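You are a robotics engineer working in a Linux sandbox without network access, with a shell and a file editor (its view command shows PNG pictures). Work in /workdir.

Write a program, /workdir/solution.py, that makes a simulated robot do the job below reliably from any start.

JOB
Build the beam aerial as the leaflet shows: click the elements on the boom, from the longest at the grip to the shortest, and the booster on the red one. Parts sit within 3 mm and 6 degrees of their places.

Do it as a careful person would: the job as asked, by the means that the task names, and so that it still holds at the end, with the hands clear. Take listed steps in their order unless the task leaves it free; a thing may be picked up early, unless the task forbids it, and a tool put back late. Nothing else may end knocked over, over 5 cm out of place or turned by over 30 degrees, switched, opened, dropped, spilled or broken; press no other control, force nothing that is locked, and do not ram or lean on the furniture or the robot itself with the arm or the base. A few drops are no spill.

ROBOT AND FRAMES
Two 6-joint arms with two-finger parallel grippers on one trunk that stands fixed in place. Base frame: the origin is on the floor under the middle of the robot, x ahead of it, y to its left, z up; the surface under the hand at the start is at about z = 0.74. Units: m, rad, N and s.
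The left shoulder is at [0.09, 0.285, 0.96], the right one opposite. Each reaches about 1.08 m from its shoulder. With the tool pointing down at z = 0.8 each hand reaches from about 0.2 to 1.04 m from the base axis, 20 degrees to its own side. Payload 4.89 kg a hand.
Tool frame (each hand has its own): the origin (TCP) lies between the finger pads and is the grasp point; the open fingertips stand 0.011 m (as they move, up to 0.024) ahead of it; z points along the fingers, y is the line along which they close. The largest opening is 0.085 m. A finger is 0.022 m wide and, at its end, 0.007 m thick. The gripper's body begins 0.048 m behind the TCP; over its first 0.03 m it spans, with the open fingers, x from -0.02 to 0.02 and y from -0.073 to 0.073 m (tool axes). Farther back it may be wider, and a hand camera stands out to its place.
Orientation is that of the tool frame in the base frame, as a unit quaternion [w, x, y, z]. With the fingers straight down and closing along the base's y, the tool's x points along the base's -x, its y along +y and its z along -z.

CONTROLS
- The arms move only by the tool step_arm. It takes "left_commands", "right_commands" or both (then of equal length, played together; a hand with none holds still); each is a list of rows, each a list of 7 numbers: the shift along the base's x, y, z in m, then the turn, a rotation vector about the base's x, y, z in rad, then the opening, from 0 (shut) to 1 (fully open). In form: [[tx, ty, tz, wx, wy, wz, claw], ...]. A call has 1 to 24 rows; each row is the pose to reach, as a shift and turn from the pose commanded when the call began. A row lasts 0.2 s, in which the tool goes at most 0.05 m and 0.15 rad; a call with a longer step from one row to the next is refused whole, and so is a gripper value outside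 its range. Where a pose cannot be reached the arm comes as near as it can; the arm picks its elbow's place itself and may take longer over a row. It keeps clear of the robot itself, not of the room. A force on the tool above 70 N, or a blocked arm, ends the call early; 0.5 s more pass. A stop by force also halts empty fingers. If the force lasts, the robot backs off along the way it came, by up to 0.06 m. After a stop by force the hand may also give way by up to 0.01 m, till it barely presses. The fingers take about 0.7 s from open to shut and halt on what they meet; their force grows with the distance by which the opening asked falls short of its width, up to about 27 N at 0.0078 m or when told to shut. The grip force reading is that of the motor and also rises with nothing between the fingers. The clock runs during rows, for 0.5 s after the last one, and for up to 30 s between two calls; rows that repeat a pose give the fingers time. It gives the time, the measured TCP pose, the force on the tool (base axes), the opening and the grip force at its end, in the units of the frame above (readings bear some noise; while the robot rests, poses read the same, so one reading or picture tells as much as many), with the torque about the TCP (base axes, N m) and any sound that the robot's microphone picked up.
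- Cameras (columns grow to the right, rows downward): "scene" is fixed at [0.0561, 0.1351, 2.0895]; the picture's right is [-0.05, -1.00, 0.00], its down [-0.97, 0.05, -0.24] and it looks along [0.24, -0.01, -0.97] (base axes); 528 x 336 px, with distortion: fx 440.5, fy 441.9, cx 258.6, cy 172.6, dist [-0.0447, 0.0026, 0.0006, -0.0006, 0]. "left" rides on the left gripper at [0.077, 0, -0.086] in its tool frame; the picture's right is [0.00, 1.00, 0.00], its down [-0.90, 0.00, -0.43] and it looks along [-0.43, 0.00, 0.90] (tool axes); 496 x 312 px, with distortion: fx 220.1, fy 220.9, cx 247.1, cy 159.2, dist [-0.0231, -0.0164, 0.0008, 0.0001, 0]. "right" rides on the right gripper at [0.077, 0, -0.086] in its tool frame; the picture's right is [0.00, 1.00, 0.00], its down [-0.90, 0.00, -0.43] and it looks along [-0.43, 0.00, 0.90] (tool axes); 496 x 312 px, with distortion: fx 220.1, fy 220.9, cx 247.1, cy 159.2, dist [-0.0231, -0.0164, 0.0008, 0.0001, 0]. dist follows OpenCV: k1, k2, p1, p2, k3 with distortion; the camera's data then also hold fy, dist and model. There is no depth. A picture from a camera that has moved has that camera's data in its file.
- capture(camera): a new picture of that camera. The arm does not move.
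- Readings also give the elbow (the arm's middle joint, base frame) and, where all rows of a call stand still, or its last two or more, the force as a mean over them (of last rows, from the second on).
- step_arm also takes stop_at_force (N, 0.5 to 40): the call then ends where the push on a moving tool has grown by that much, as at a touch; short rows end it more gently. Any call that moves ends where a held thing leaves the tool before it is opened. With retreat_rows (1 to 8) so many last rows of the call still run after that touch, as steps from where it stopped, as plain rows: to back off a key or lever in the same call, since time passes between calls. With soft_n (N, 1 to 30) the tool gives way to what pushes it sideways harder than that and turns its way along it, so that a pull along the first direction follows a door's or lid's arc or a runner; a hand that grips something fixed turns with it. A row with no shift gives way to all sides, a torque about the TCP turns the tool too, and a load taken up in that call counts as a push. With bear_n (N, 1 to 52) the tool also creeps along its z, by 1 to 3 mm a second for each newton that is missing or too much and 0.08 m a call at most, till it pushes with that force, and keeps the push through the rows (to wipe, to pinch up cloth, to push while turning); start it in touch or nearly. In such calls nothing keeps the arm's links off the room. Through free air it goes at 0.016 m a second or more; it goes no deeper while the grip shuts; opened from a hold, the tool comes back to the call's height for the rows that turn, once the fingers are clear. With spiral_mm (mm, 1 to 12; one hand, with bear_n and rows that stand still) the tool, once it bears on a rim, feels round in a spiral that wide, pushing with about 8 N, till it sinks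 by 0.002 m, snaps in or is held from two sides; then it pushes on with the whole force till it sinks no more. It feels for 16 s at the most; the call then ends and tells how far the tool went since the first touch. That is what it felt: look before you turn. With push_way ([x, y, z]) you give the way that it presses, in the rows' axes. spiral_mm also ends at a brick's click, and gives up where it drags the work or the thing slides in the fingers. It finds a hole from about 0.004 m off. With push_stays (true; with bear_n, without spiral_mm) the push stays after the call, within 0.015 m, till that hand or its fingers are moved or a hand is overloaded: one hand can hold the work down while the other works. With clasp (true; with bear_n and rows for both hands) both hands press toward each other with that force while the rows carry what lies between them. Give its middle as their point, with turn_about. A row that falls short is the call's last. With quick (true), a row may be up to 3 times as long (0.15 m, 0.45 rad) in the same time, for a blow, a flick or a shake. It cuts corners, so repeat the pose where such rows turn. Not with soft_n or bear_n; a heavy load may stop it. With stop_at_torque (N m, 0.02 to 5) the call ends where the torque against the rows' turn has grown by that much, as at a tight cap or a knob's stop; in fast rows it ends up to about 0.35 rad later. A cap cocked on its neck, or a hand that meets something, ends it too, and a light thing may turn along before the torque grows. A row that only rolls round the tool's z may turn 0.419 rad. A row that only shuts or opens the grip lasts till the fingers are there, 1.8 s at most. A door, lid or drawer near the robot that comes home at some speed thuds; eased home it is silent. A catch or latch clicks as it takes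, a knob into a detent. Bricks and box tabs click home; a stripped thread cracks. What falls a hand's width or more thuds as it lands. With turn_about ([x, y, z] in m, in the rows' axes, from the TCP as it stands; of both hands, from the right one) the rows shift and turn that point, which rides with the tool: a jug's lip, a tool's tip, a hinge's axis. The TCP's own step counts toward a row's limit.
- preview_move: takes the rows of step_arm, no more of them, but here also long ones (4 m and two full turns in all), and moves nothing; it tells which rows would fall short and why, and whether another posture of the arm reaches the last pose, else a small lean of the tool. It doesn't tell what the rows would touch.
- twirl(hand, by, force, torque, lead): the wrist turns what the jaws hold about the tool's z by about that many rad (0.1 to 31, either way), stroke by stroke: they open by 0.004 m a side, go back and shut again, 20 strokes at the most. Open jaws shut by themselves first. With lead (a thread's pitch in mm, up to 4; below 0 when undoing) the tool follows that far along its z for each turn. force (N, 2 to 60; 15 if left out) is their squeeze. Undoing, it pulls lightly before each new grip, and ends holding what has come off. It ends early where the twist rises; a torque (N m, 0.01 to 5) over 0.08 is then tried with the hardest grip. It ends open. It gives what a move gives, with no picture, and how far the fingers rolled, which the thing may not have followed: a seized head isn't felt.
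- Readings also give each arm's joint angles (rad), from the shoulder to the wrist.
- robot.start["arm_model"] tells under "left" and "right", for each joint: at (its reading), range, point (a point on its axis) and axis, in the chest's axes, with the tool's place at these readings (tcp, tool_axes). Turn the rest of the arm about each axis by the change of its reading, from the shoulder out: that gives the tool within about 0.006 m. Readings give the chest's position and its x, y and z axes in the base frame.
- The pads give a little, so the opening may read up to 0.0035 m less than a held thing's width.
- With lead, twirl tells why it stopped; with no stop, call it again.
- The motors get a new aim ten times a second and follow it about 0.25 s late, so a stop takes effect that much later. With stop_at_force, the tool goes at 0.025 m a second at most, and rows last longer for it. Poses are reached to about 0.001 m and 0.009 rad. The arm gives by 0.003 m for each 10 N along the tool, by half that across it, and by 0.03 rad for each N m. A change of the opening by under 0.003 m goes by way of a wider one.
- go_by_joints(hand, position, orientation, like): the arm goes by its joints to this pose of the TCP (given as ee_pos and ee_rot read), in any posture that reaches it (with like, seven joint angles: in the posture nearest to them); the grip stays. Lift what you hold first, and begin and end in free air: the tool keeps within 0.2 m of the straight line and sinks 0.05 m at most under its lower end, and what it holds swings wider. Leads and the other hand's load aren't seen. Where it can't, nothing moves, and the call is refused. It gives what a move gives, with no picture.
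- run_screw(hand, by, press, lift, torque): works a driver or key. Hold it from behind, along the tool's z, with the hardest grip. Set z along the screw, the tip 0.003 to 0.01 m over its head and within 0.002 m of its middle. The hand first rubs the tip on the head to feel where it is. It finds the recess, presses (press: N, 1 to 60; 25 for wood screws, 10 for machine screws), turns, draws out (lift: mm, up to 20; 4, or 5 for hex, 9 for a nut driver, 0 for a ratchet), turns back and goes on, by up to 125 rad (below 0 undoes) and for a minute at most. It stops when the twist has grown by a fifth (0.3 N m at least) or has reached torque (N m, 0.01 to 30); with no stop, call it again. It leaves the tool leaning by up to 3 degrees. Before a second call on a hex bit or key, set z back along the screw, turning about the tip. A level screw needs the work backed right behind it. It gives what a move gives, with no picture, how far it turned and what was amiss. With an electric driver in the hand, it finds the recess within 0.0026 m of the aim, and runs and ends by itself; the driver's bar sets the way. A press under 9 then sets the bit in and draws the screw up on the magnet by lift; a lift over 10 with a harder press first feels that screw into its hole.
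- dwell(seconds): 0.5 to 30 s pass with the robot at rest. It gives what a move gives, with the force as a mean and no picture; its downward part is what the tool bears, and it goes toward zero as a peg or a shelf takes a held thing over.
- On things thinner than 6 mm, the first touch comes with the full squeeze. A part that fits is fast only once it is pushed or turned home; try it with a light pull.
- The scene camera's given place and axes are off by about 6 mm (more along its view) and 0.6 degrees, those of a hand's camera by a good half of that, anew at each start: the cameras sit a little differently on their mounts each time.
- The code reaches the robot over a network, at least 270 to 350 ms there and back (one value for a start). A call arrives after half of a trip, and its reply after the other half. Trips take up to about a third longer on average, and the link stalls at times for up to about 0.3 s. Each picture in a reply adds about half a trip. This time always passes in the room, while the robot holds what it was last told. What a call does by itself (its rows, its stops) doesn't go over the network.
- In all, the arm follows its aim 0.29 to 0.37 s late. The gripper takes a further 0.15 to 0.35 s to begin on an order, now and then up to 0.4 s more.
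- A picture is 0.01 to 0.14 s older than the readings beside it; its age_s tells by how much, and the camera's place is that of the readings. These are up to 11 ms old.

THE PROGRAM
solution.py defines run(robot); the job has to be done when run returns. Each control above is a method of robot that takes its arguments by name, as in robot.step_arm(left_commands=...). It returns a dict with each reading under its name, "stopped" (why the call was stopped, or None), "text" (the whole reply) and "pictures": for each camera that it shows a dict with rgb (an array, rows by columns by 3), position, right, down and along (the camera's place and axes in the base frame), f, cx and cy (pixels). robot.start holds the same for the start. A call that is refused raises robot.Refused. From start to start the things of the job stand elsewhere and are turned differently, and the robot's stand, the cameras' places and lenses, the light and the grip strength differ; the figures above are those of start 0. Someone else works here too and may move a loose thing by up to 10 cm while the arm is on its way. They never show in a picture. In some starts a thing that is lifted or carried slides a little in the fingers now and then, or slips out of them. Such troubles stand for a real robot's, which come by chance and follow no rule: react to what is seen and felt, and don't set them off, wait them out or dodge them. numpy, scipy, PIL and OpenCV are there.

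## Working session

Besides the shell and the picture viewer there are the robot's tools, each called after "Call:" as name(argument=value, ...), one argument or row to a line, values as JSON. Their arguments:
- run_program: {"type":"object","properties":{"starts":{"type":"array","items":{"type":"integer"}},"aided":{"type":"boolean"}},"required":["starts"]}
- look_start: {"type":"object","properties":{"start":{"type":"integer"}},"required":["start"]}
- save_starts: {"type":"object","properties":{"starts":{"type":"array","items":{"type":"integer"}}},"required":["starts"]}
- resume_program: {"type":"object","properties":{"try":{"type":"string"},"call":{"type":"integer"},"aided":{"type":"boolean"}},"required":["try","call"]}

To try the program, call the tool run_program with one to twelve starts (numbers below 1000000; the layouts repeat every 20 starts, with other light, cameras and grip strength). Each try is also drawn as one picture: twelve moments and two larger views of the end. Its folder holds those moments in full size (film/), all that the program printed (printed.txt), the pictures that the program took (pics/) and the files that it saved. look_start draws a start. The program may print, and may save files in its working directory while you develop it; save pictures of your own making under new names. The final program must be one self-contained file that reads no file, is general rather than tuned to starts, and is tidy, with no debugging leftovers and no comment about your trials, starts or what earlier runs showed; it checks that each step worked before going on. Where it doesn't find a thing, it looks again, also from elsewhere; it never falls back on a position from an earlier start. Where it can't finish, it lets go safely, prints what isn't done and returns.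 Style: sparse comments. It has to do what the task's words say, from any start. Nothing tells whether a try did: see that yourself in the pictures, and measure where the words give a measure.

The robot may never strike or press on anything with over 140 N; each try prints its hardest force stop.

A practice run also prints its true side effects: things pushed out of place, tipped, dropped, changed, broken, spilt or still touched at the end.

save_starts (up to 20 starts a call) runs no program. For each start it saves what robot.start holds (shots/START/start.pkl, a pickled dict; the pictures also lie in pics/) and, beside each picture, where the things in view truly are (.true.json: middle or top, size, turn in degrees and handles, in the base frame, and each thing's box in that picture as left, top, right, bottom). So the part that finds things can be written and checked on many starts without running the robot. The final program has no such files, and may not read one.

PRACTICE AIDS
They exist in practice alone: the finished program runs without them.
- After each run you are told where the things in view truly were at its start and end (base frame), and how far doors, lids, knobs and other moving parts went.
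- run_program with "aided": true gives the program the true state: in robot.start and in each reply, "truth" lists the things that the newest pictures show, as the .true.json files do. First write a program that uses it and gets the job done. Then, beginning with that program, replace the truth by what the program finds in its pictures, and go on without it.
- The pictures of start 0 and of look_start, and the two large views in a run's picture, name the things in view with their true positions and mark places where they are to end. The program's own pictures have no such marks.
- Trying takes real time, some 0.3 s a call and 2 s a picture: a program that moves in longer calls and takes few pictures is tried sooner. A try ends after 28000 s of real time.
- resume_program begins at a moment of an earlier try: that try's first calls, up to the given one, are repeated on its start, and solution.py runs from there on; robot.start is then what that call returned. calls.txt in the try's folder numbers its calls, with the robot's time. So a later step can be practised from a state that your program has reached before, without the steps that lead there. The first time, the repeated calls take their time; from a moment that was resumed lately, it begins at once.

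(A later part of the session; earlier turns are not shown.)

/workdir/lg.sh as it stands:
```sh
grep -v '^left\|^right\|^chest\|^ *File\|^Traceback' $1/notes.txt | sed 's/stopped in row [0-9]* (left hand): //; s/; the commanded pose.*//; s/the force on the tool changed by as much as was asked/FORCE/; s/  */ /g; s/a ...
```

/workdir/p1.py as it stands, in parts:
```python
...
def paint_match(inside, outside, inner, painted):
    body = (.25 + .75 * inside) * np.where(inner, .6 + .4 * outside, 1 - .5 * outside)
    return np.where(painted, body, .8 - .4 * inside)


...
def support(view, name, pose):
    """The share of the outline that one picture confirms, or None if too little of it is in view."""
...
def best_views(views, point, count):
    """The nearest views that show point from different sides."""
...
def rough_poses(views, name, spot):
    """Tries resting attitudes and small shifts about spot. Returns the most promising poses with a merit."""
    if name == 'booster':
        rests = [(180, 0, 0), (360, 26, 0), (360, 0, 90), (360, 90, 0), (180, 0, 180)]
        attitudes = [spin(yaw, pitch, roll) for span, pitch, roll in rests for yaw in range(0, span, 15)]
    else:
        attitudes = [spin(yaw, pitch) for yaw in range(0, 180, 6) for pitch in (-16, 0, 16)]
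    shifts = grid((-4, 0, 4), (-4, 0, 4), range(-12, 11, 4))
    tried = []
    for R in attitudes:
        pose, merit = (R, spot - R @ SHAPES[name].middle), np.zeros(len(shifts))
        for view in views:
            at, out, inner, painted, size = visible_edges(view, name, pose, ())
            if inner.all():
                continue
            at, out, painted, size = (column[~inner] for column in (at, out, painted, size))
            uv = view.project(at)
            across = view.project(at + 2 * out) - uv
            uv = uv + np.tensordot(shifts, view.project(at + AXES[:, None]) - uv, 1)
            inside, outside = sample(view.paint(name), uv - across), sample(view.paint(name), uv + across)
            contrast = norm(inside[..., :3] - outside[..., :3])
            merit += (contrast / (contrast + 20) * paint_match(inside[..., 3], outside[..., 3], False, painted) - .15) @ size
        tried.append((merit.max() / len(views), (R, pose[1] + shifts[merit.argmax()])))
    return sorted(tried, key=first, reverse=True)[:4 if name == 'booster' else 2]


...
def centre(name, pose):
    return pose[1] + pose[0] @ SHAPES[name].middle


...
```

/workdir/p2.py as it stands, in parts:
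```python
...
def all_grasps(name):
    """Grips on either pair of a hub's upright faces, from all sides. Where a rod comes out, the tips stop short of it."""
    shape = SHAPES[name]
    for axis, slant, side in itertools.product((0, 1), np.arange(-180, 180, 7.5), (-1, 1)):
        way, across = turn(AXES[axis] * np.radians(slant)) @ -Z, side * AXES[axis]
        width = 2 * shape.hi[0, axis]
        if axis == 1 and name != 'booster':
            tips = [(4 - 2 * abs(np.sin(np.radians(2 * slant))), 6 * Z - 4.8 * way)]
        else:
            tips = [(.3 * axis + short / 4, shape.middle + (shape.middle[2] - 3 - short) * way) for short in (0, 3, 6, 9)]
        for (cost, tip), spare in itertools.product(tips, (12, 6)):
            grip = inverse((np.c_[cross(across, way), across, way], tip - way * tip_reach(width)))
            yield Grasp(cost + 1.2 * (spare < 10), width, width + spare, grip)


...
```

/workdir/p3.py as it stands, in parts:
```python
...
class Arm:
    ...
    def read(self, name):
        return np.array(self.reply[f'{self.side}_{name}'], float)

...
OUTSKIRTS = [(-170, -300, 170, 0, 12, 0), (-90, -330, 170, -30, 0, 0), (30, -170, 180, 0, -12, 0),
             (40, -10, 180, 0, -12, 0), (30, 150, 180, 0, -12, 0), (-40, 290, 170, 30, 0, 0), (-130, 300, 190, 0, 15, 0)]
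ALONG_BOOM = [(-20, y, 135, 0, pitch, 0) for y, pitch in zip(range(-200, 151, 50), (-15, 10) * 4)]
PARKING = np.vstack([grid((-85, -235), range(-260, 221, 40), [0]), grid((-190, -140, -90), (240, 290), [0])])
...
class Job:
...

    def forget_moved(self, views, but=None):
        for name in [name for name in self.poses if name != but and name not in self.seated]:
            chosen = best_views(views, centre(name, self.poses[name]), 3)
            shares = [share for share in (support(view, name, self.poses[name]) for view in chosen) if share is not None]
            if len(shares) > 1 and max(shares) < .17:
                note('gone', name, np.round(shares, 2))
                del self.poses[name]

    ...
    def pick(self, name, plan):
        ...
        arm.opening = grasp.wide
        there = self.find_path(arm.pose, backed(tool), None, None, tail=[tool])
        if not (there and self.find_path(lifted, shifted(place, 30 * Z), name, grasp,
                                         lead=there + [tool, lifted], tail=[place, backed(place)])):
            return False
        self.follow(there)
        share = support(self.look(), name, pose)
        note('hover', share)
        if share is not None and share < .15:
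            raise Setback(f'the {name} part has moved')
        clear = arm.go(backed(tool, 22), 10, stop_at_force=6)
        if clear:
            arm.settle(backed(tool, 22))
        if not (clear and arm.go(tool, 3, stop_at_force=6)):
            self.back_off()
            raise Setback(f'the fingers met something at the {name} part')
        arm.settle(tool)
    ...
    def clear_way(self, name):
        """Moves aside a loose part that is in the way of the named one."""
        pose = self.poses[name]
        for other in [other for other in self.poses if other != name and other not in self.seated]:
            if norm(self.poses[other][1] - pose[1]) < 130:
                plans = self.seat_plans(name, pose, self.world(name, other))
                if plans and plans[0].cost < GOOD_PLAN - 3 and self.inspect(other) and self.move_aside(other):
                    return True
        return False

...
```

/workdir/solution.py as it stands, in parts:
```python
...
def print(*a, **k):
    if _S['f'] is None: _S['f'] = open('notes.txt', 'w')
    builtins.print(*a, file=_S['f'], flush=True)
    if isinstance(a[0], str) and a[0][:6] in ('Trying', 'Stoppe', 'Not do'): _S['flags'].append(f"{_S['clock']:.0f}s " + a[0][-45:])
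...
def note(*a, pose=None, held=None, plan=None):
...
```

```bash
cd /workdir; sh lg.sh runs/021_start95 | grep 'orange' | sed -n '2,8p' | cut -c1-130; sh lg.sh runs/021_start97 | grep 'booster' | head -5 | cut -c1-130; sh lg.sh runs/021_start89 | grep 'black' | sed -n '8,16p' | cut -c1-130; sh lg.sh runs/021_start98 | awk '/1010s/{c++} c>=1' | grep -v review | cut -c1-130 | head -24
cat > final.py <<'E'
import re
s=''.join(open(f).read() for f in ('p1.py','p2.py','p3.py'))
s=''.join(l for l in s.splitlines(True) if not re.match(r'\s*note\(',l))
assert 'note(' not in s
open('solution.py','w').write(s)
compile(s,'solution.py','exec')
print(len(s.splitlines()),'lines; longest',max(map(len,s.splitlines())))
names=set(re.findall(r'^(?:def|class) (\w+)|^([A-Z_]+) =|^    def (\w+)',s,re.M))
for n in {x for t in names for x in t if x}:
    if len(re.findall(r'\b'+n+r'\b',s))<2: print('unused',n)
E
python3 final.py
```

```text
[378s p48] inspect orange 111 [0.62 0.61 0.59] [-221. -184. 10.] [ 9 0 -3] ERR [ 0. -0.2 -0.4] 3
[378s p48] seat orange cost 0.1 w 17.8 12.0 lean 3 0 to [ 0. 20. 38.] [90 0 0] out [ 0. 0. 40.]
Trying again: the orange part has moved.
[394s p52] inspect orange 12 [0.31 0.24 0.21] [ -26. -210. 30.] [ 88 5 -176] ERR [ 226.2 -117. 18.4] 83
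[429s p57] search orange 120 [-255. -94. 8.] [21 0 90] ERR [-0.1 0.1 -0.5] 0
[444s p60] inspect orange 131 [0.7 0.63 0.55] [-255. -94. 8.] [21 0 89] ERR [ 0.1 -0. -0.9] -1
[444s p60] seat orange cost 5.4 w 25.8 12.0 lean 36 52 to [ 0. 20. 38.] [90 0 0] out [ 0. 0. 40.]
[40s p11] search booster 61 [ -92. -254. 10.] [41 -1 -2] ERR [-0.1 -0.3 0.7] 3
[769s p90] inspect booster 32 [0.33 0.27 0. ] [ 90. -298. 59.] [163 4 100] ERR [223.8 15.2 42.9] 74
[806s p95] search booster 31 [-173. -317. 22.] [ 91 -2 177] ERR [-31.4 -5.7 -0.5] 151
[840s p98] inspect booster 54 [0.32 0.36 0.39] [-138. -313. 8.] [-125 26 -1] ERR [ 0. -0.1 0.4] 0
[873s p101] inspect booster 59 [0.34 0.28 0.45] [-138. -314. 8.] [-124 26 -2] ERR [ 0.6 -0.5 0.3] 0
[236s p30] inspect black 64 [0.32 0.3 0.25] [-98. -38. 15.] [ 92 11 105] ERR [ 0.6 -0. -0.3] 1
[236s p30] seat black cost 6.3 w 25.8 12.0 lean 46 60 to [ 0. 122. 38.] [90 0 0] out [ 0. 0. 40.]
[274s p32] DROP black [-14. 82. 91.]
Trying again: the black part slipped.
[293s p35] inspect black 34 [0.21 0.23 0.26] [-47. 94. 17.] [137 -17 9] ERR [ 1.1 -1.3 1. ] 1
[331s p40] search black 44 [-280. 6. 11.] [ 0 1 -48] ERR [-232.4 -88.8 -6.4] 30
[381s p43] inspect black 8 [0.17 0.16 0.15] [-237. 28. 12.] [113 -2 7] ERR [-187.5 -67.1 -3.9] -11
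[445s p55] search black 32 [-48. 96. 16.] [136 -19 4] ERR [ 0.2 -0.1 -0.5] 1
[487s p58] inspect black 40 [0.24 0.27 0.23] [-48. 96. 16.] [136 -18 0] ERR [ 0.3 0.6 -0.7] 0
[1010s p119] inspect booster 71 [0.3 0.33 0.42] [ -86. -180. 15.] [60 2 93] ERR [-0.4 -0.2 0.8] 3
[1010s p119] seat booster cost 6.8 w 37.6 12.0 lean 33 60 to [ 0. 72. 58.] [90 0 0] out [ 0. 0. 40.]
[1020s p120] hover 0.19
[1038s p121] gripped 38.2 37.6 [ -87. -180. 15.] [60 2 93] ERR [-0.4 -0.4 0.7] 3
[1047s p122] over seat [ 0. 73. 89.] [90 0 0] ERR [ 0.1 -3.6 -0.7] -6
[1062s p122] touched 9.16 0 [-0.5 0.4 6.2]
Trying again: the booster part didn't go into its seat.
[1064s p122] put away booster cost 2.9 w 37.6 12.0 lean False 60 to [-85. 60. 9.] [30 0 0] out False
[1096s p125] inspect booster 83 [0.42 0.45 0.41] [-79. 62. 9.] [29 0 -2] ERR [0.7 0.1 0.3] 2
[1096s p125] seat booster cost 0.6 w 37.6 12.0 lean 2 0 to [ 0. 72. 58.] [-90 0 0] out [ 0. 0. 40.]
[1104s p126] hover 0.42
[1122s p127] gripped 37.9 37.6 [-79. 62. 9.] [29 0 -1] ERR [-0.2 0.1 0.2] 0
[1131s p128] over seat [ 2. 73. 88.] [-90 0 0] ERR [-0.4 -0.9 17.2] -2
[1140s p128] touched 25.87 0 [-0.6 1.9 6.9]
Trying again: the booster part didn't go into its seat.
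[1141s p128] put away booster cost 0.0 w 37.6 12.0 lean False 0 to [-85. 60. 9.] [0 0 0] out False
 . step_arm [] the held thing left the tool
[1159s p131] inspect booster 47 [0.19 0.42 0.38] [-92. 23. 16.] [-94 19 89] ERR [ 1. -1.8 2.8] -1
[1193s p134] inspect booster 67 [0.34 0.33 0.41] [-94. 24. 14.] [-94 2 93] ERR [-0.2 -1.1 -0.1] 3
[1193s p134] seat booster cost 7.3 w 37.6 6.0 lean 33 60 to [ 0. 72. 58.] [90 0 0] out [ 0. 0. 40.]
[1203s p135] hover 0.24
[1221s p136] gripped 38.0 37.6 [-94. 24. 14.] [-94 2 93] ERR [ 0.5 -1.1 0. ] 3
[1234s p137] over seat [-1. 73. 88.] [90 0 0] ERR [0. 0.1 0.7] -4
 . step_arm ['heard: snap'] None
1255 lines; longest 125
unused run
```

```bash
cd /workdir && grep -h '\] hover' runs/01[69]*/notes.txt runs/02*/notes.txt | awk '{print $NF}' | sort -n | head -40 | tr '\n' ' '; echo; grep -h '\] hover' runs/01[69]*/notes.txt runs/02*/notes.txt | wc -l; grep -h 'on seat' runs/019*/notes.txt runs/02*/notes.txt | awk '{print $6, $5}' | sort -n | head -8 | tr '\n' ' '; echo; grep -h '\] review' runs/019*/notes.txt runs/02*/notes.txt | awk '{print $5, $4}' | sort -n | head -12 | tr '\n' ' '; echo;  grep -h '\] inspect' runs/019*/notes.txt runs/02*/notes.txt | grep -v 'ERR \[ *-\?[0-9][0-9]' | awk '{print $5, $4, $6,$7,$8}' | sort -n | head -16 | tr '\n' ';'; awk 'length>120' solution.py | cut -c1-60
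```

```text
0.05 0.05 0.06 0.06 0.07 0.19 0.24 0.24 0.25 0.26 0.28 0.29 0.3 0.3 0.3 0.3 0.3 0.31 0.31 0.32 0.32 0.32 0.33 0.33 0.33 0.33 0.33 0.34 0.34 0.34 0.35 0.36 0.36 0.36 0.36 0.37 0.37 0.38 0.39 0.39 
411
33 black 44 black 52 black 53 black 57 black 64 booster 67 booster 73 booster 
35 black 35 red 42 red 42 red 47 booster 48 red 49 red 49 red 50 red 50 red 50 red 50 red 
5 black [0.18 0. 0.;25 black [0.25 0.28 0.26];28 black [0.25 0.3 0.27];34 black [0.21 0.23 0.26];37 black [0.31 0.28 0.29];40 black [0.24 0.27 0.23];45 black [0.28 0.28 0.21];45 booster [0.24 0.32 0.4;47 booster [0.19 0.42 0.38];54 booster [0.32 0.36 0.39];55 black [0.29 0.38 0.39];56 blue [0.38 0.41 0.4;56 booster [0.42 0.34 0.43];57 booster [0.38 0.5 0.43];58 booster [0.39 0.47 0.39];58 green [0.42 0.46 0.39];            merit += (contrast / (contrast + 20) * paint_mat
    """Grips on either pair of a hub's upright faces, from a
            tips = [(.3 * axis + short / 4, shape.middle + (
             (40, -10, 180, 0, -12, 0), (30, 150, 180, 0, -1
            shares = [share for share in (support(view, name
```

```bash
cd /workdir && python3 - <<'E'
def edit(f,*pairs):
    s=open(f).read()
    for a,b in pairs:
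        assert s.count(a)==1,(s.count(a),a)
        s=s.replace(a,b)
    open(f,'w').write(s)
edit('p1.py',('''            merit += (contrast / (contrast + 20) * paint_match(inside[..., 3], outside[..., 3], False, painted) - .15) @ size
''','''            worth = contrast / (contrast + 20) * paint_match(inside[..., 3], outside[..., 3], False, painted)
            merit += (worth - .15) @ size
'''))
edit('p2.py',('''"""Grips on either pair of a hub's upright faces, from all sides. Where a rod comes out, the tips stop short of it."""''','''"""Grips on either pair of a hub's upright faces, from all sides. The fingertips stop short of a rod."""'''),
('''            tips = [(.3 * axis + short / 4, shape.middle + (shape.middle[2] - 3 - short) * way) for short in (0, 3, 6, 9)]
''','''            tips = [(.3 * axis + short / 4, shape.middle + (shape.middle[2] - 3 - short) * way)
                    for short in (0, 3, 6, 9)]
'''))
edit('p3.py',('''(-40, 290, 170, 30, 0, 0), (-130, 300, 190, 0, 15, 0)]''','''(-40, 290, 170, 30, 0, 0),
             (-130, 300, 190, 0, 15, 0)]'''),
('''            chosen = best_views(views, centre(name, self.poses[name]), 3)
            shares = [share for share in (support(view, name, self.poses[name]) for view in chosen) if share is not None]
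''','''            pose = self.poses[name]
            shares = [support(view, name, pose) for view in best_views(views, centre(name, pose), 3)]
            shares = [share for share in shares if share is not None]
'''),
('''    def forget_moved(self, views, but=None):
        for name in [name for name in self.poses if name != but and name not in self.seated]:''','''    def forget_moved(self, views):
        for name in [name for name in self.poses if name not in self.seated]:'''),
("share < .15:","share < .12:"))
E
python3 final.py; cp solution.py final_a.py
```

```text
1259 lines; longest 120
unused run
```

Call:
run_program(
  starts=[100,101,102,103,104,105,106,107,108,109],
  aided=false,
)

```text
start 100: the program ran to its end; ended at 981 s after 637 calls; force stops 0; side effects: none; picture: runs/022_start100/film.png
truly, at the start (base frame, m): black element middle [0.38, 0.058, 0.764], turned -91.0 degrees; red element middle [0.33, 0.249, 0.755], turned -180.0 degrees; orange element middle [0.314, -0.062, 0.753], turned -53.0 degrees; yellow element middle [0.404, 0.325, 0.753], turned 134.0 degrees; green element middle [0.321, 0.077, 0.753], turned -115.0 degrees; blue element middle [0.332, 0.039, 0.754], turned -35.0 degrees; white element middle [0.471, 0.194, 0.753], turned 162.0 degrees; signal booster middle [0.443, -0.138, 0.757], turned 58.0 degrees; leaflet middle [0.705, 0.237, 0.873], turned -82.0 degrees; aerial boom middle [0.54, 0.113, 0.771], turned -90.0 degrees; green plug middle [0.504, -0.3, 0.746], turned -90.0 degrees; green plug middle [0.504, -0.352, 0.746], turned -90.0 degrees
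truly, at the end (base frame, m): black element middle [0.54, 0.235, 0.782], turned -90.0 degrees; red element middle [0.54, 0.185, 0.784], turned -91.0 degrees; orange element middle [0.54, 0.133, 0.782], turned -90.0 degrees; yellow element middle [0.54, 0.081, 0.782], turned 90.0 degrees; green element middle [0.54, 0.029, 0.782], turned 91.0 degrees; blue element middle [0.54, -0.023, 0.782], turned 92.0 degrees; white element middle [0.54, -0.075, 0.782], turned 90.0 degrees; signal booster middle [0.54, 0.185, 0.807], turned 90.0 degrees; leaflet middle [0.705, 0.237, 0.873], turned -82.0 degrees; aerial boom middle [0.54, 0.113, 0.771], turned -90.0 degrees; black plug middle [0.502, -0.464, 0.746], turned -90.0 degrees; black plug middle [0.502, -0.412, 0.746], turned -90.0 degrees; green plug middle [0.504, -0.352, 0.746], turned -90.0 degrees; black lead middle [0.38, -0.438, 0.743]; green plug middle [0.504, -0.3, 0.746], turned -90.0 degrees; wiring chart middle [0.829, -0.49, 0.903], turned -90.0 degrees
The aerial is built.

start 101: the program ran to its end; ended at 685 s after 423 calls; force stops 0; side effects: none; picture: runs/022_start101/film.png
truly, at the start (base frame, m): black element middle [0.38, 0.058, 0.764], turned -90.0 degrees; red element middle [0.38, 0.214, 0.766], turned -90.0 degrees; orange element middle [0.331, -0.028, 0.753], turned -165.0 degrees; yellow element middle [0.456, 0.305, 0.753], turned 28.0 degrees; green element middle [0.455, 0.098, 0.753], turned -90.0 degrees; blue element middle [0.453, 0.02, 0.753], turned 83.0 degrees; white element middle [0.315, 0.134, 0.753], turned 116.0 degrees; signal booster middle [0.361, -0.125, 0.763], turned -166.0 degrees; green plug middle [0.504, -0.3, 0.746],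 turned -90.0 degrees; leaflet middle [0.785, 0.05, 0.873], turned -97.0 degrees; aerial boom middle [0.54, 0.113, 0.771], turned -90.0 degrees; green plug middle [0.504, -0.352, 0.746], turned -90.0 degrees; green lead middle [0.38, -0.326, 0.743]; black plug middle [0.502, -0.412, 0.746], turned -90.0 degrees
truly, at the end (base frame, m): black element middle [0.54, 0.235, 0.782], turned -90.0 degrees; red element middle [0.54, 0.185, 0.784], turned -90.0 degrees; orange element middle [0.54, 0.133, 0.782], turned -91.0 degrees; yellow element middle [0.54, 0.081, 0.782], turned 90.0 degrees; green element middle [0.54, 0.029, 0.782], turned -90.0 degrees; blue element middle [0.54, -0.023, 0.782], turned 89.0 degrees; white element middle [0.54, -0.075, 0.782], turned 90.0 degrees; signal booster middle [0.54, 0.185, 0.807], turned 90.0 degrees; aerial boom middle [0.54, 0.113, 0.771], turned -90.0 degrees; leaflet middle [0.785, 0.05, 0.873], turned -97.0 degrees; black plug middle [0.502, -0.464, 0.746], turned -90.0 degrees; black plug middle [0.502, -0.412, 0.746], turned -90.0 degrees; green plug middle [0.504, -0.352, 0.746], turned -90.0 degrees; black lead middle [0.38, -0.438, 0.743]; green plug middle [0.504, -0.3, 0.746], turned -90.0 degrees; green lead middle [0.38, -0.326, 0.743]
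The aerial is built.

start 102: the program ran to its end; ended at 939 s after 576 calls; force stops 0; side effects: none; picture: runs/022_start102/film.png
truly, at the start (base frame, m): black element middle [0.43, 0.108, 0.764], turned -90.0 degrees; red element middle [0.43, 0.264, 0.766], turned -90.0 degrees; orange element middle [0.43, 0.004, 0.764], turned -90.0 degrees; yellow element middle [0.434, 0.385, 0.749], turned 67.0 degrees; green element middle [0.43, 0.16, 0.764], turned -90.0 degrees; blue element middle [0.523, 0.021, 0.753], turned -14.0 degrees; white element middle [0.516, 0.22, 0.753], turned 4.0 degrees; signal booster middle [0.339, -0.069, 0.757], turned -146.0 degrees; aerial boom middle [0.59, 0.163, 0.771], turned -90.0 degrees; green plug middle [0.554, -0.25, 0.746], turned -90.0 degrees; green plug middle [0.554, -0.302, 0.746], turned -90.0 degrees; green lead middle [0.43, -0.276, 0.743]; leaflet middle [0.844, 0.222, 0.873], turned -88.0 degrees; black plug middle [0.552, -0.362, 0.746], turned -90.0 degrees
truly, at the end (base frame, m): black element middle [0.59, 0.285, 0.782], turned -90.0 degrees; red element middle [0.59, 0.235, 0.784], turned -90.0 degrees; orange element middle [0.59, 0.183, 0.782], turned -90.0 degrees; yellow element middle [0.59, 0.131, 0.782], turned 89.0 degrees; green element middle [0.59, 0.079, 0.782], turned -90.0 degrees; blue element middle [0.59, 0.027, 0.782], turned 90.0 degrees; white element middle [0.59, -0.025, 0.782], turned -90.0 degrees; signal booster middle [0.59, 0.235, 0.807], turned -90.0 degrees; aerial boom middle [0.59, 0.163, 0.771], turned -90.0 degrees; leaflet middle [0.844, 0.222, 0.873], turned -88.0 degrees; black plug middle [0.552, -0.414, 0.746], turned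 -90.0 degrees; black plug middle [0.552, -0.362, 0.746], turned -90.0 degrees; black lead middle [0.43, -0.388, 0.743]; green plug middle [0.554, -0.302, 0.746], turned -90.0 degrees; green lead middle [0.43, -0.276, 0.743]; green plug middle [0.554, -0.25, 0.746], turned -90.0 degrees
Trying again: the black part didn't go into its seat.
The aerial is built.

start 103: the program ran to its end; ended at 757 s after 487 calls; force stops 0; side effects: none; picture: runs/022_start103/film.png
truly, at the start (base frame, m): black element middle [0.48, 0.158, 0.764], turned -90.0 degrees; red element middle [0.48, 0.314, 0.766], turned -90.0 degrees; orange element middle [0.524, 0.02, 0.753], turned 3.0 degrees; yellow element middle [0.569, 0.366, 0.753], turned 5.0 degrees; green element middle [0.48, 0.21, 0.764], turned -90.0 degrees; blue element middle [0.417, 0.111, 0.753], turned 66.0 degrees; white element middle [0.48, 0.262, 0.764], turned -90.0 degrees; signal booster middle [0.413, 0.0, 0.757], turned -78.0 degrees; green plug middle [0.604, -0.2, 0.746], turned -90.0 degrees; green plug middle [0.604, -0.252, 0.746], turned -90.0 degrees; green lead middle [0.48, -0.226, 0.743]; black plug middle [0.602, -0.312, 0.746], turned -90.0 degrees; black plug middle [0.602, -0.364, 0.746], turned -90.0 degrees; aerial boom middle [0.64, 0.213, 0.771], turned -90.0 degrees; leaflet middle [0.837, 0.23, 0.873], turned -90.0 degrees; black lead middle [0.48, -0.338, 0.743]
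truly, at the end (base frame, m): black element middle [0.64, 0.335, 0.782], turned -90.0 degrees; red element middle [0.64, 0.285, 0.784], turned -90.0 degrees; orange element middle [0.64, 0.233, 0.782], turned 90.0 degrees; yellow element middle [0.64, 0.181, 0.782], turned -90.0 degrees; green element middle [0.64, 0.129, 0.782], turned -90.0 degrees; blue element middle [0.64, 0.077, 0.782], turned 90.0 degrees; white element middle [0.64, 0.025, 0.782], turned -90.0 degrees; signal booster middle [0.64, 0.285, 0.807], turned -90.0 degrees; aerial boom middle [0.64, 0.213, 0.771], turned -90.0 degrees; leaflet middle [0.837, 0.23, 0.873], turned -90.0 degrees; black lead middle [0.48, -0.338, 0.743]; black plug middle [0.602, -0.364, 0.746], turned -90.0 degrees; black plug middle [0.602, -0.312, 0.746], turned -90.0 degrees; green plug middle [0.604, -0.252, 0.746], turned -90.0 degrees; green lead middle [0.48, -0.226, 0.743]
The aerial is built.

start 104: the program ran to its end; ended at 740 s after 467 calls; force stops 0; side effects: none; picture: runs/022_start104/film.png
truly, at the start (base frame, m): black element middle [0.28, 0.054, 0.753], turned 93.0 degrees; red element middle [0.33, 0.214, 0.766], turned -90.0 degrees; orange element middle [0.385, -0.071, 0.753], turned -167.0 degrees; yellow element middle [0.3, 0.337, 0.749], turned -39.0 degrees; green element middle [0.422, 0.101, 0.753], turned -125.0 degrees; blue element middle [0.33, 0.006, 0.764], turned -90.0 degrees; white element middle [0.33, 0.162, 0.764], turned -90.0 degrees; signal booster middle [0.342, -0.154, 0.757], turned 93.0 degrees; leaflet middle [0.63, 0.118, 0.873], turned -91.0 degrees; green plug middle [0.454, -0.3, 0.746], turned -90.0 degrees; aerial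 boom middle [0.49, 0.113, 0.771], turned -90.0 degrees; green plug middle [0.454, -0.352, 0.746], turned -90.0 degrees; green lead middle [0.33, -0.326, 0.743]; black plug middle [0.452, -0.412, 0.746], turned -90.0 degrees; black plug middle [0.452, -0.464, 0.746], turned -90.0 degrees
truly, at the end (base frame, m): black element middle [0.49, 0.235, 0.782], turned 90.0 degrees; red element middle [0.49, 0.185, 0.784], turned -89.0 degrees; orange element middle [0.49, 0.133, 0.782], turned -90.0 degrees; yellow element middle [0.49, 0.081, 0.782], turned -90.0 degrees; green element middle [0.49, 0.029, 0.782], turned -90.0 degrees; blue element middle [0.49, -0.023, 0.782], turned -90.0 degrees; white element middle [0.49, -0.075, 0.782], turned -90.0 degrees; signal booster middle [0.49, 0.185, 0.807], turned 90.0 degrees; aerial boom middle [0.49, 0.113, 0.771], turned -90.0 degrees; leaflet middle [0.63, 0.118, 0.873], turned -91.0 degrees; black plug middle [0.452, -0.464, 0.746], turned -90.0 degrees; black plug middle [0.452, -0.412, 0.746], turned -90.0 degrees; wiring chart middle [0.779, -0.49, 0.903], turned -90.0 degrees; green plug middle [0.454, -0.352, 0.746], turned -90.0 degrees; green plug middle [0.454, -0.3, 0.746], turned -90.0 degrees; black lead middle [0.33, -0.438, 0.743]
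The aerial is built.

start 105: the program ran to its end; ended at 691 s after 456 calls; force stops 0; side effects: none; picture: runs/022_start105/film.png
truly, at the start (base frame, m): black element middle [0.434, 0.122, 0.753], turned -92.0 degrees; red element middle [0.48, 0.264, 0.766], turned -90.0 degrees; orange element middle [0.48, 0.004, 0.764], turned -90.0 degrees; yellow element middle [0.54, 0.312, 0.753], turned -78.0 degrees; green element middle [0.48, 0.16, 0.764], turned -90.0 degrees; blue element middle [0.54, 0.039, 0.749], turned 112.0 degrees; white element middle [0.48, 0.212, 0.764], turned -90.0 degrees; signal booster middle [0.457, -0.111, 0.754], turned 95.0 degrees; green plug middle [0.604, -0.25, 0.746], turned -90.0 degrees; green lead middle [0.48, -0.276, 0.743]; green plug middle [0.604, -0.302, 0.746], turned -90.0 degrees; aerial boom middle [0.64, 0.163, 0.771], turned -90.0 degrees; black plug middle [0.602, -0.362, 0.746], turned -90.0 degrees; leaflet middle [0.774, 0.274, 0.873], turned -88.0 degrees; black lead middle [0.48, -0.388, 0.743]; black plug middle [0.602, -0.414, 0.746], turned -90.0 degrees
truly, at the end (base frame, m): black element middle [0.64, 0.285, 0.782], turned -90.0 degrees; red element middle [0.64, 0.235, 0.784], turned -90.0 degrees; orange element middle [0.64, 0.183, 0.782], turned -90.0 degrees; yellow element middle [0.64, 0.131, 0.782], turned -90.0 degrees; green element middle [0.64, 0.079, 0.782], turned -90.0 degrees; blue element middle [0.64, 0.027, 0.782], turned -90.0 degrees; white element middle [0.64, -0.025, 0.782], turned -90.0 degrees; signal booster middle [0.64, 0.235, 0.807], turned -91.0 degrees; leaflet middle [0.778, 0.273, 0.873], turned -88.0 degrees; aerial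 boom middle [0.64, 0.163, 0.771], turned -90.0 degrees; black lead middle [0.48, -0.388, 0.743]; black plug middle [0.602, -0.414, 0.746], turned -90.0 degrees; black plug middle [0.602, -0.362, 0.746], turned -90.0 degrees; green plug middle [0.604, -0.302, 0.746], turned -90.0 degrees; green lead middle [0.48, -0.276, 0.743]; green plug middle [0.604, -0.25, 0.746], turned -90.0 degrees
The aerial is built.

start 106: the program ran to its end; ended at 759 s after 461 calls; force stops 0; side effects: none; picture: runs/022_start106/film.png
truly, at the start (base frame, m): black element middle [0.231, 0.054, 0.753], turned 12.0 degrees; red element middle [0.422, 0.217, 0.755], turned 16.0 degrees; orange element middle [0.394, -0.021, 0.753], turned 53.0 degrees; yellow element middle [0.287, 0.34, 0.749], turned 115.0 degrees; green element middle [0.379, 0.076, 0.753], turned 95.0 degrees; blue element middle [0.283, 0.038, 0.753], turned 5.0 degrees; white element middle [0.273, 0.164, 0.753], turned 106.0 degrees; signal booster middle [0.264, -0.077, 0.757], turned 19.0 degrees; aerial boom middle [0.49, 0.113, 0.771], turned -90.0 degrees; leaflet middle [0.722, 0.143, 0.873], turned -97.0 degrees; green plug middle [0.454, -0.3, 0.746], turned -90.0 degrees; green plug middle [0.454, -0.352, 0.746], turned -90.0 degrees
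truly, at the end (base frame, m): black element middle [0.49, 0.235, 0.782], turned 90.0 degrees; red element middle [0.49, 0.185, 0.784], turned 90.0 degrees; orange element middle [0.49, 0.133, 0.782], turned 90.0 degrees; yellow element middle [0.49, 0.081, 0.782], turned 90.0 degrees; green element middle [0.49, 0.029, 0.782], turned 90.0 degrees; blue element middle [0.49, -0.023, 0.782], turned 90.0 degrees; white element middle [0.49, -0.075, 0.782], turned 90.0 degrees; signal booster middle [0.49, 0.185, 0.807], turned 90.0 degrees; aerial boom middle [0.49, 0.113, 0.771], turned -90.0 degrees; leaflet middle [0.722, 0.143, 0.873], turned -97.0 degrees; black plug middle [0.452, -0.464, 0.746], turned -90.0 degrees; black plug middle [0.452, -0.412, 0.746], turned -90.0 degrees; wiring chart middle [0.779, -0.49, 0.903], turned -90.0 degrees; green plug middle [0.454, -0.352, 0.746], turned -90.0 degrees; green plug middle [0.454, -0.3, 0.746], turned -90.0 degrees; black lead middle [0.33, -0.438, 0.743]
The aerial is built.

start 107: the program ran to its end; ended at 925 s after 572 calls; force stops 0; side effects: none; picture: runs/022_start107/film.png
truly, at the start (base frame, m): black element middle [0.269, 0.027, 0.753], turned 14.0 degrees; red element middle [0.33, 0.214, 0.766], turned -90.0 degrees; orange element middle [0.27, -0.121, 0.753], turned 4.0 degrees; yellow element middle [0.269, 0.286, 0.753], turned 116.0 degrees; green element middle [0.39, 0.104, 0.753], turned -25.0 degrees; blue element middle [0.399, -0.025, 0.753], turned -94.0 degrees; white element middle [0.243, 0.153, 0.753], turned 102.0 degrees; signal booster middle [0.37, -0.161, 0.757], turned -147.0 degrees; leaflet middle [0.725, 0.099, 0.873], turned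 -104.0 degrees; green plug middle [0.454, -0.3, 0.746], turned -90.0 degrees; wiring chart middle [0.779, -0.49, 0.903], turned -90.0 degrees; aerial boom middle [0.49, 0.113, 0.771], turned -90.0 degrees; green plug middle [0.454, -0.352, 0.746], turned -90.0 degrees; black plug middle [0.452, -0.412, 0.746], turned -90.0 degrees; black plug middle [0.452, -0.464, 0.746], turned -90.0 degrees
truly, at the end (base frame, m): black element middle [0.49, 0.235, 0.782], turned 90.0 degrees; red element middle [0.49, 0.185, 0.784], turned -90.0 degrees; orange element middle [0.49, 0.133, 0.782], turned -90.0 degrees; yellow element middle [0.49, 0.081, 0.782], turned 90.0 degrees; green element middle [0.49, 0.029, 0.782], turned 90.0 degrees; blue element middle [0.49, -0.023, 0.782], turned -90.0 degrees; white element middle [0.49, -0.075, 0.782], turned 90.0 degrees; signal booster middle [0.49, 0.185, 0.807], turned 90.0 degrees; aerial boom middle [0.49, 0.113, 0.771], turned -90.0 degrees; leaflet middle [0.725, 0.099, 0.873], turned -104.0 degrees; black plug middle [0.452, -0.464, 0.746], turned -90.0 degrees; wiring chart middle [0.779, -0.49, 0.903], turned -90.0 degrees; black plug middle [0.452, -0.412, 0.746], turned -90.0 degrees; green plug middle [0.454, -0.352, 0.746], turned -90.0 degrees; green plug middle [0.454, -0.3, 0.746], turned -90.0 degrees; black lead middle [0.33, -0.438, 0.743]
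Trying again: the orange part has moved.
The aerial is built.

start 108: the program ran to its end; ended at 807 s after 505 calls; force stops 0; side effects: none; picture: runs/022_start108/film.png
truly, at the start (base frame, m): black element middle [0.43, 0.058, 0.764], turned -90.0 degrees; red element middle [0.489, 0.228, 0.755], turned -84.0 degrees; orange element middle [0.387, -0.009, 0.756], turned 171.0 degrees; yellow element middle [0.357, 0.27, 0.753], turned -89.0 degrees; green element middle [0.48, 0.106, 0.753], turned -81.0 degrees; blue element middle [0.43, 0.007, 0.764], turned -95.0 degrees; white element middle [0.356, 0.166, 0.753], turned 41.0 degrees; signal booster middle [0.343, -0.132, 0.757], turned 56.0 degrees; leaflet middle [0.763, 0.025, 0.873], turned -99.0 degrees; aerial boom middle [0.59, 0.113, 0.771], turned -90.0 degrees; green plug middle [0.554, -0.3, 0.746], turned -90.0 degrees; green plug middle [0.554, -0.352, 0.746], turned -90.0 degrees; green lead middle [0.43, -0.326, 0.743]; black plug middle [0.552, -0.412, 0.746], turned -90.0 degrees; black plug middle [0.552, -0.464, 0.746], turned -90.0 degrees; black lead middle [0.43, -0.438, 0.743]
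truly, at the end (base frame, m): black element middle [0.59, 0.235, 0.782], turned -90.0 degrees; red element middle [0.59, 0.185, 0.784], turned -90.0 degrees; orange element middle [0.59, 0.133, 0.782], turned -90.0 degrees; yellow element middle [0.59, 0.081, 0.782], turned -90.0 degrees; green element middle [0.59, 0.029, 0.782], turned -90.0 degrees; blue element middle [0.59, -0.023, 0.782], turned -90.0 degrees; white element middle [0.59, -0.075, 0.782], turned 90.0 degrees; signal booster middle [0.59, 0.185, 0.807], turned 90.0 degrees; aerial boom middle [0.59, 0.113, 0.771], turned -90.0 degrees; leaflet middle [0.763, 0.025, 0.873], turned -99.0 degrees; black plug middle [0.552, -0.464, 0.746], turned -90.0 degrees; black plug middle [0.552, -0.412, 0.746], turned -90.0 degrees; black lead middle [0.43, -0.438, 0.743]; green plug middle [0.554, -0.352, 0.746], turned -90.0 degrees; green lead middle [0.43, -0.326, 0.743]; green plug middle [0.554, -0.3, 0.746], turned -90.0 degrees
Trying again: the white part has moved.
The aerial is built.

start 109: the program ran to its end; ended at 795 s after 498 calls; force stops 0; side effects: none; picture: runs/022_start109/film.png
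truly, at the start (base frame, m): black element middle [0.38, 0.158, 0.764], turned -90.0 degrees; red element middle [0.334, 0.317, 0.755], turned 91.0 degrees; orange element middle [0.456, 0.057, 0.753], turned 73.0 degrees; yellow element middle [0.319, 0.414, 0.753], turned 33.0 degrees; green element middle [0.38, 0.21, 0.764], turned -90.0 degrees; blue element middle [0.292, 0.091, 0.753], turned -66.0 degrees; white element middle [0.324, 0.258, 0.753], turned 104.0 degrees; signal booster middle [0.408, -0.007, 0.763], turned 18.0 degrees; green plug middle [0.504, -0.2, 0.746], turned -90.0 degrees; aerial boom middle [0.54, 0.213, 0.771], turned -90.0 degrees; green plug middle [0.504, -0.252, 0.746], turned -90.0 degrees; green lead middle [0.38, -0.226, 0.743]; black plug middle [0.502, -0.312, 0.746], turned -90.0 degrees; leaflet middle [0.718, 0.304, 0.873], turned -85.0 degrees
truly, at the end (base frame, m): black element middle [0.54, 0.335, 0.782], turned -90.0 degrees; red element middle [0.54, 0.285, 0.784], turned 91.0 degrees; orange element middle [0.54, 0.233, 0.782], turned 90.0 degrees; yellow element middle [0.54, 0.181, 0.782], turned 90.0 degrees; green element middle [0.54, 0.129, 0.782], turned -90.0 degrees; blue element middle [0.54, 0.077, 0.782], turned -90.0 degrees; white element middle [0.54, 0.025, 0.782], turned 91.0 degrees; signal booster middle [0.54, 0.285, 0.807], turned 90.0 degrees; aerial boom middle [0.54, 0.213, 0.771], turned -90.0 degrees; leaflet middle [0.718, 0.304, 0.873], turned -85.0 degrees; black plug middle [0.502, -0.364, 0.746], turned -90.0 degrees; black plug middle [0.502, -0.312, 0.746], turned -90.0 degrees; black lead middle [0.38, -0.338, 0.743]; wiring chart middle [0.829, -0.39, 0.903], turned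 -90.0 degrees; green plug middle [0.504, -0.252, 0.746], turned -90.0 degrees
The aerial is built.
```

View /workdir/runs/022_start107/film.png

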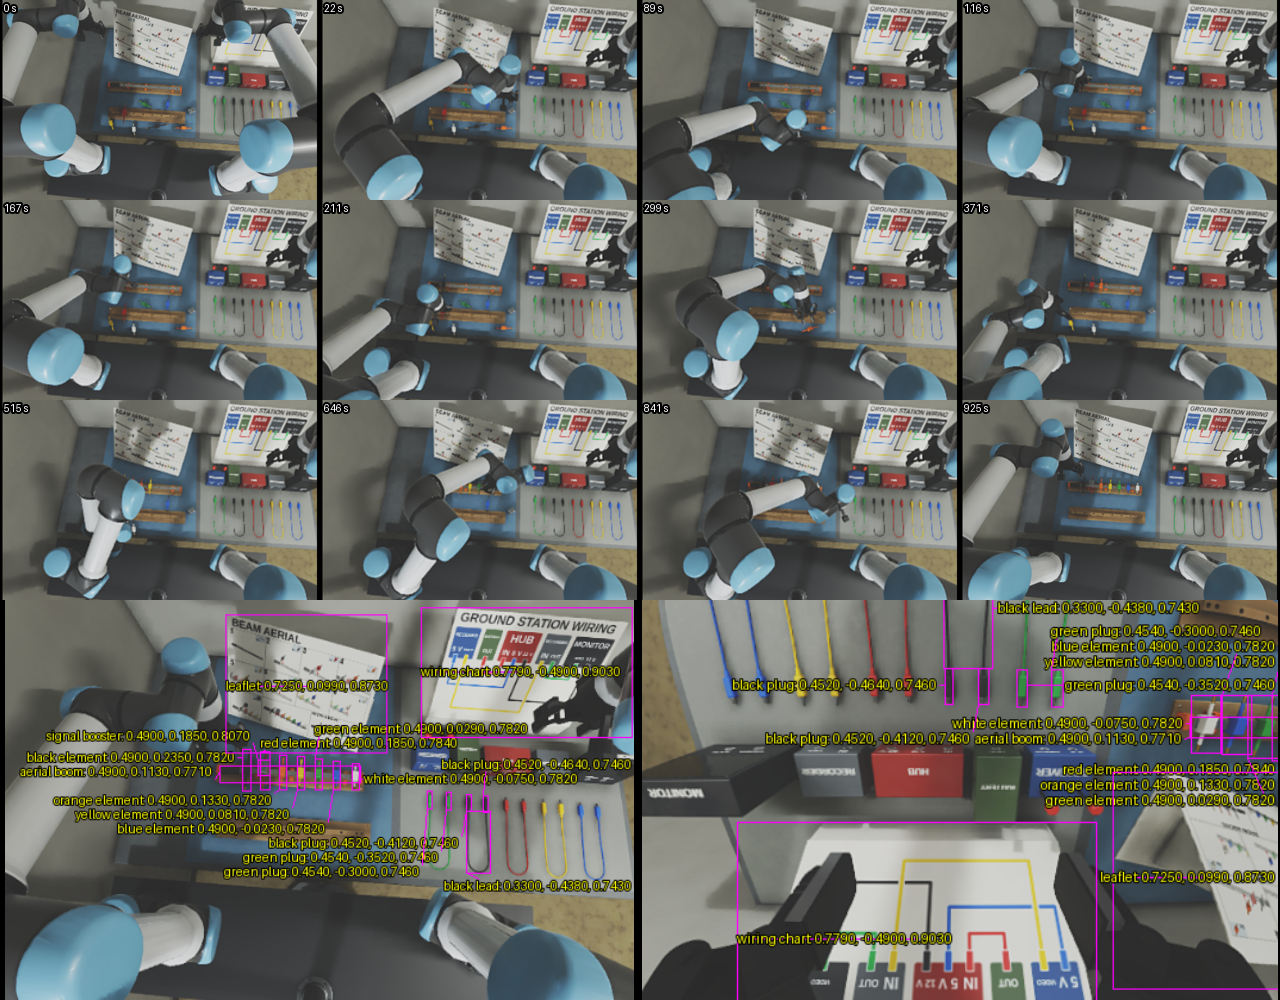

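```bash
cd /workdir; cmp solution.py final_a.py
```

```text
(no output)
```

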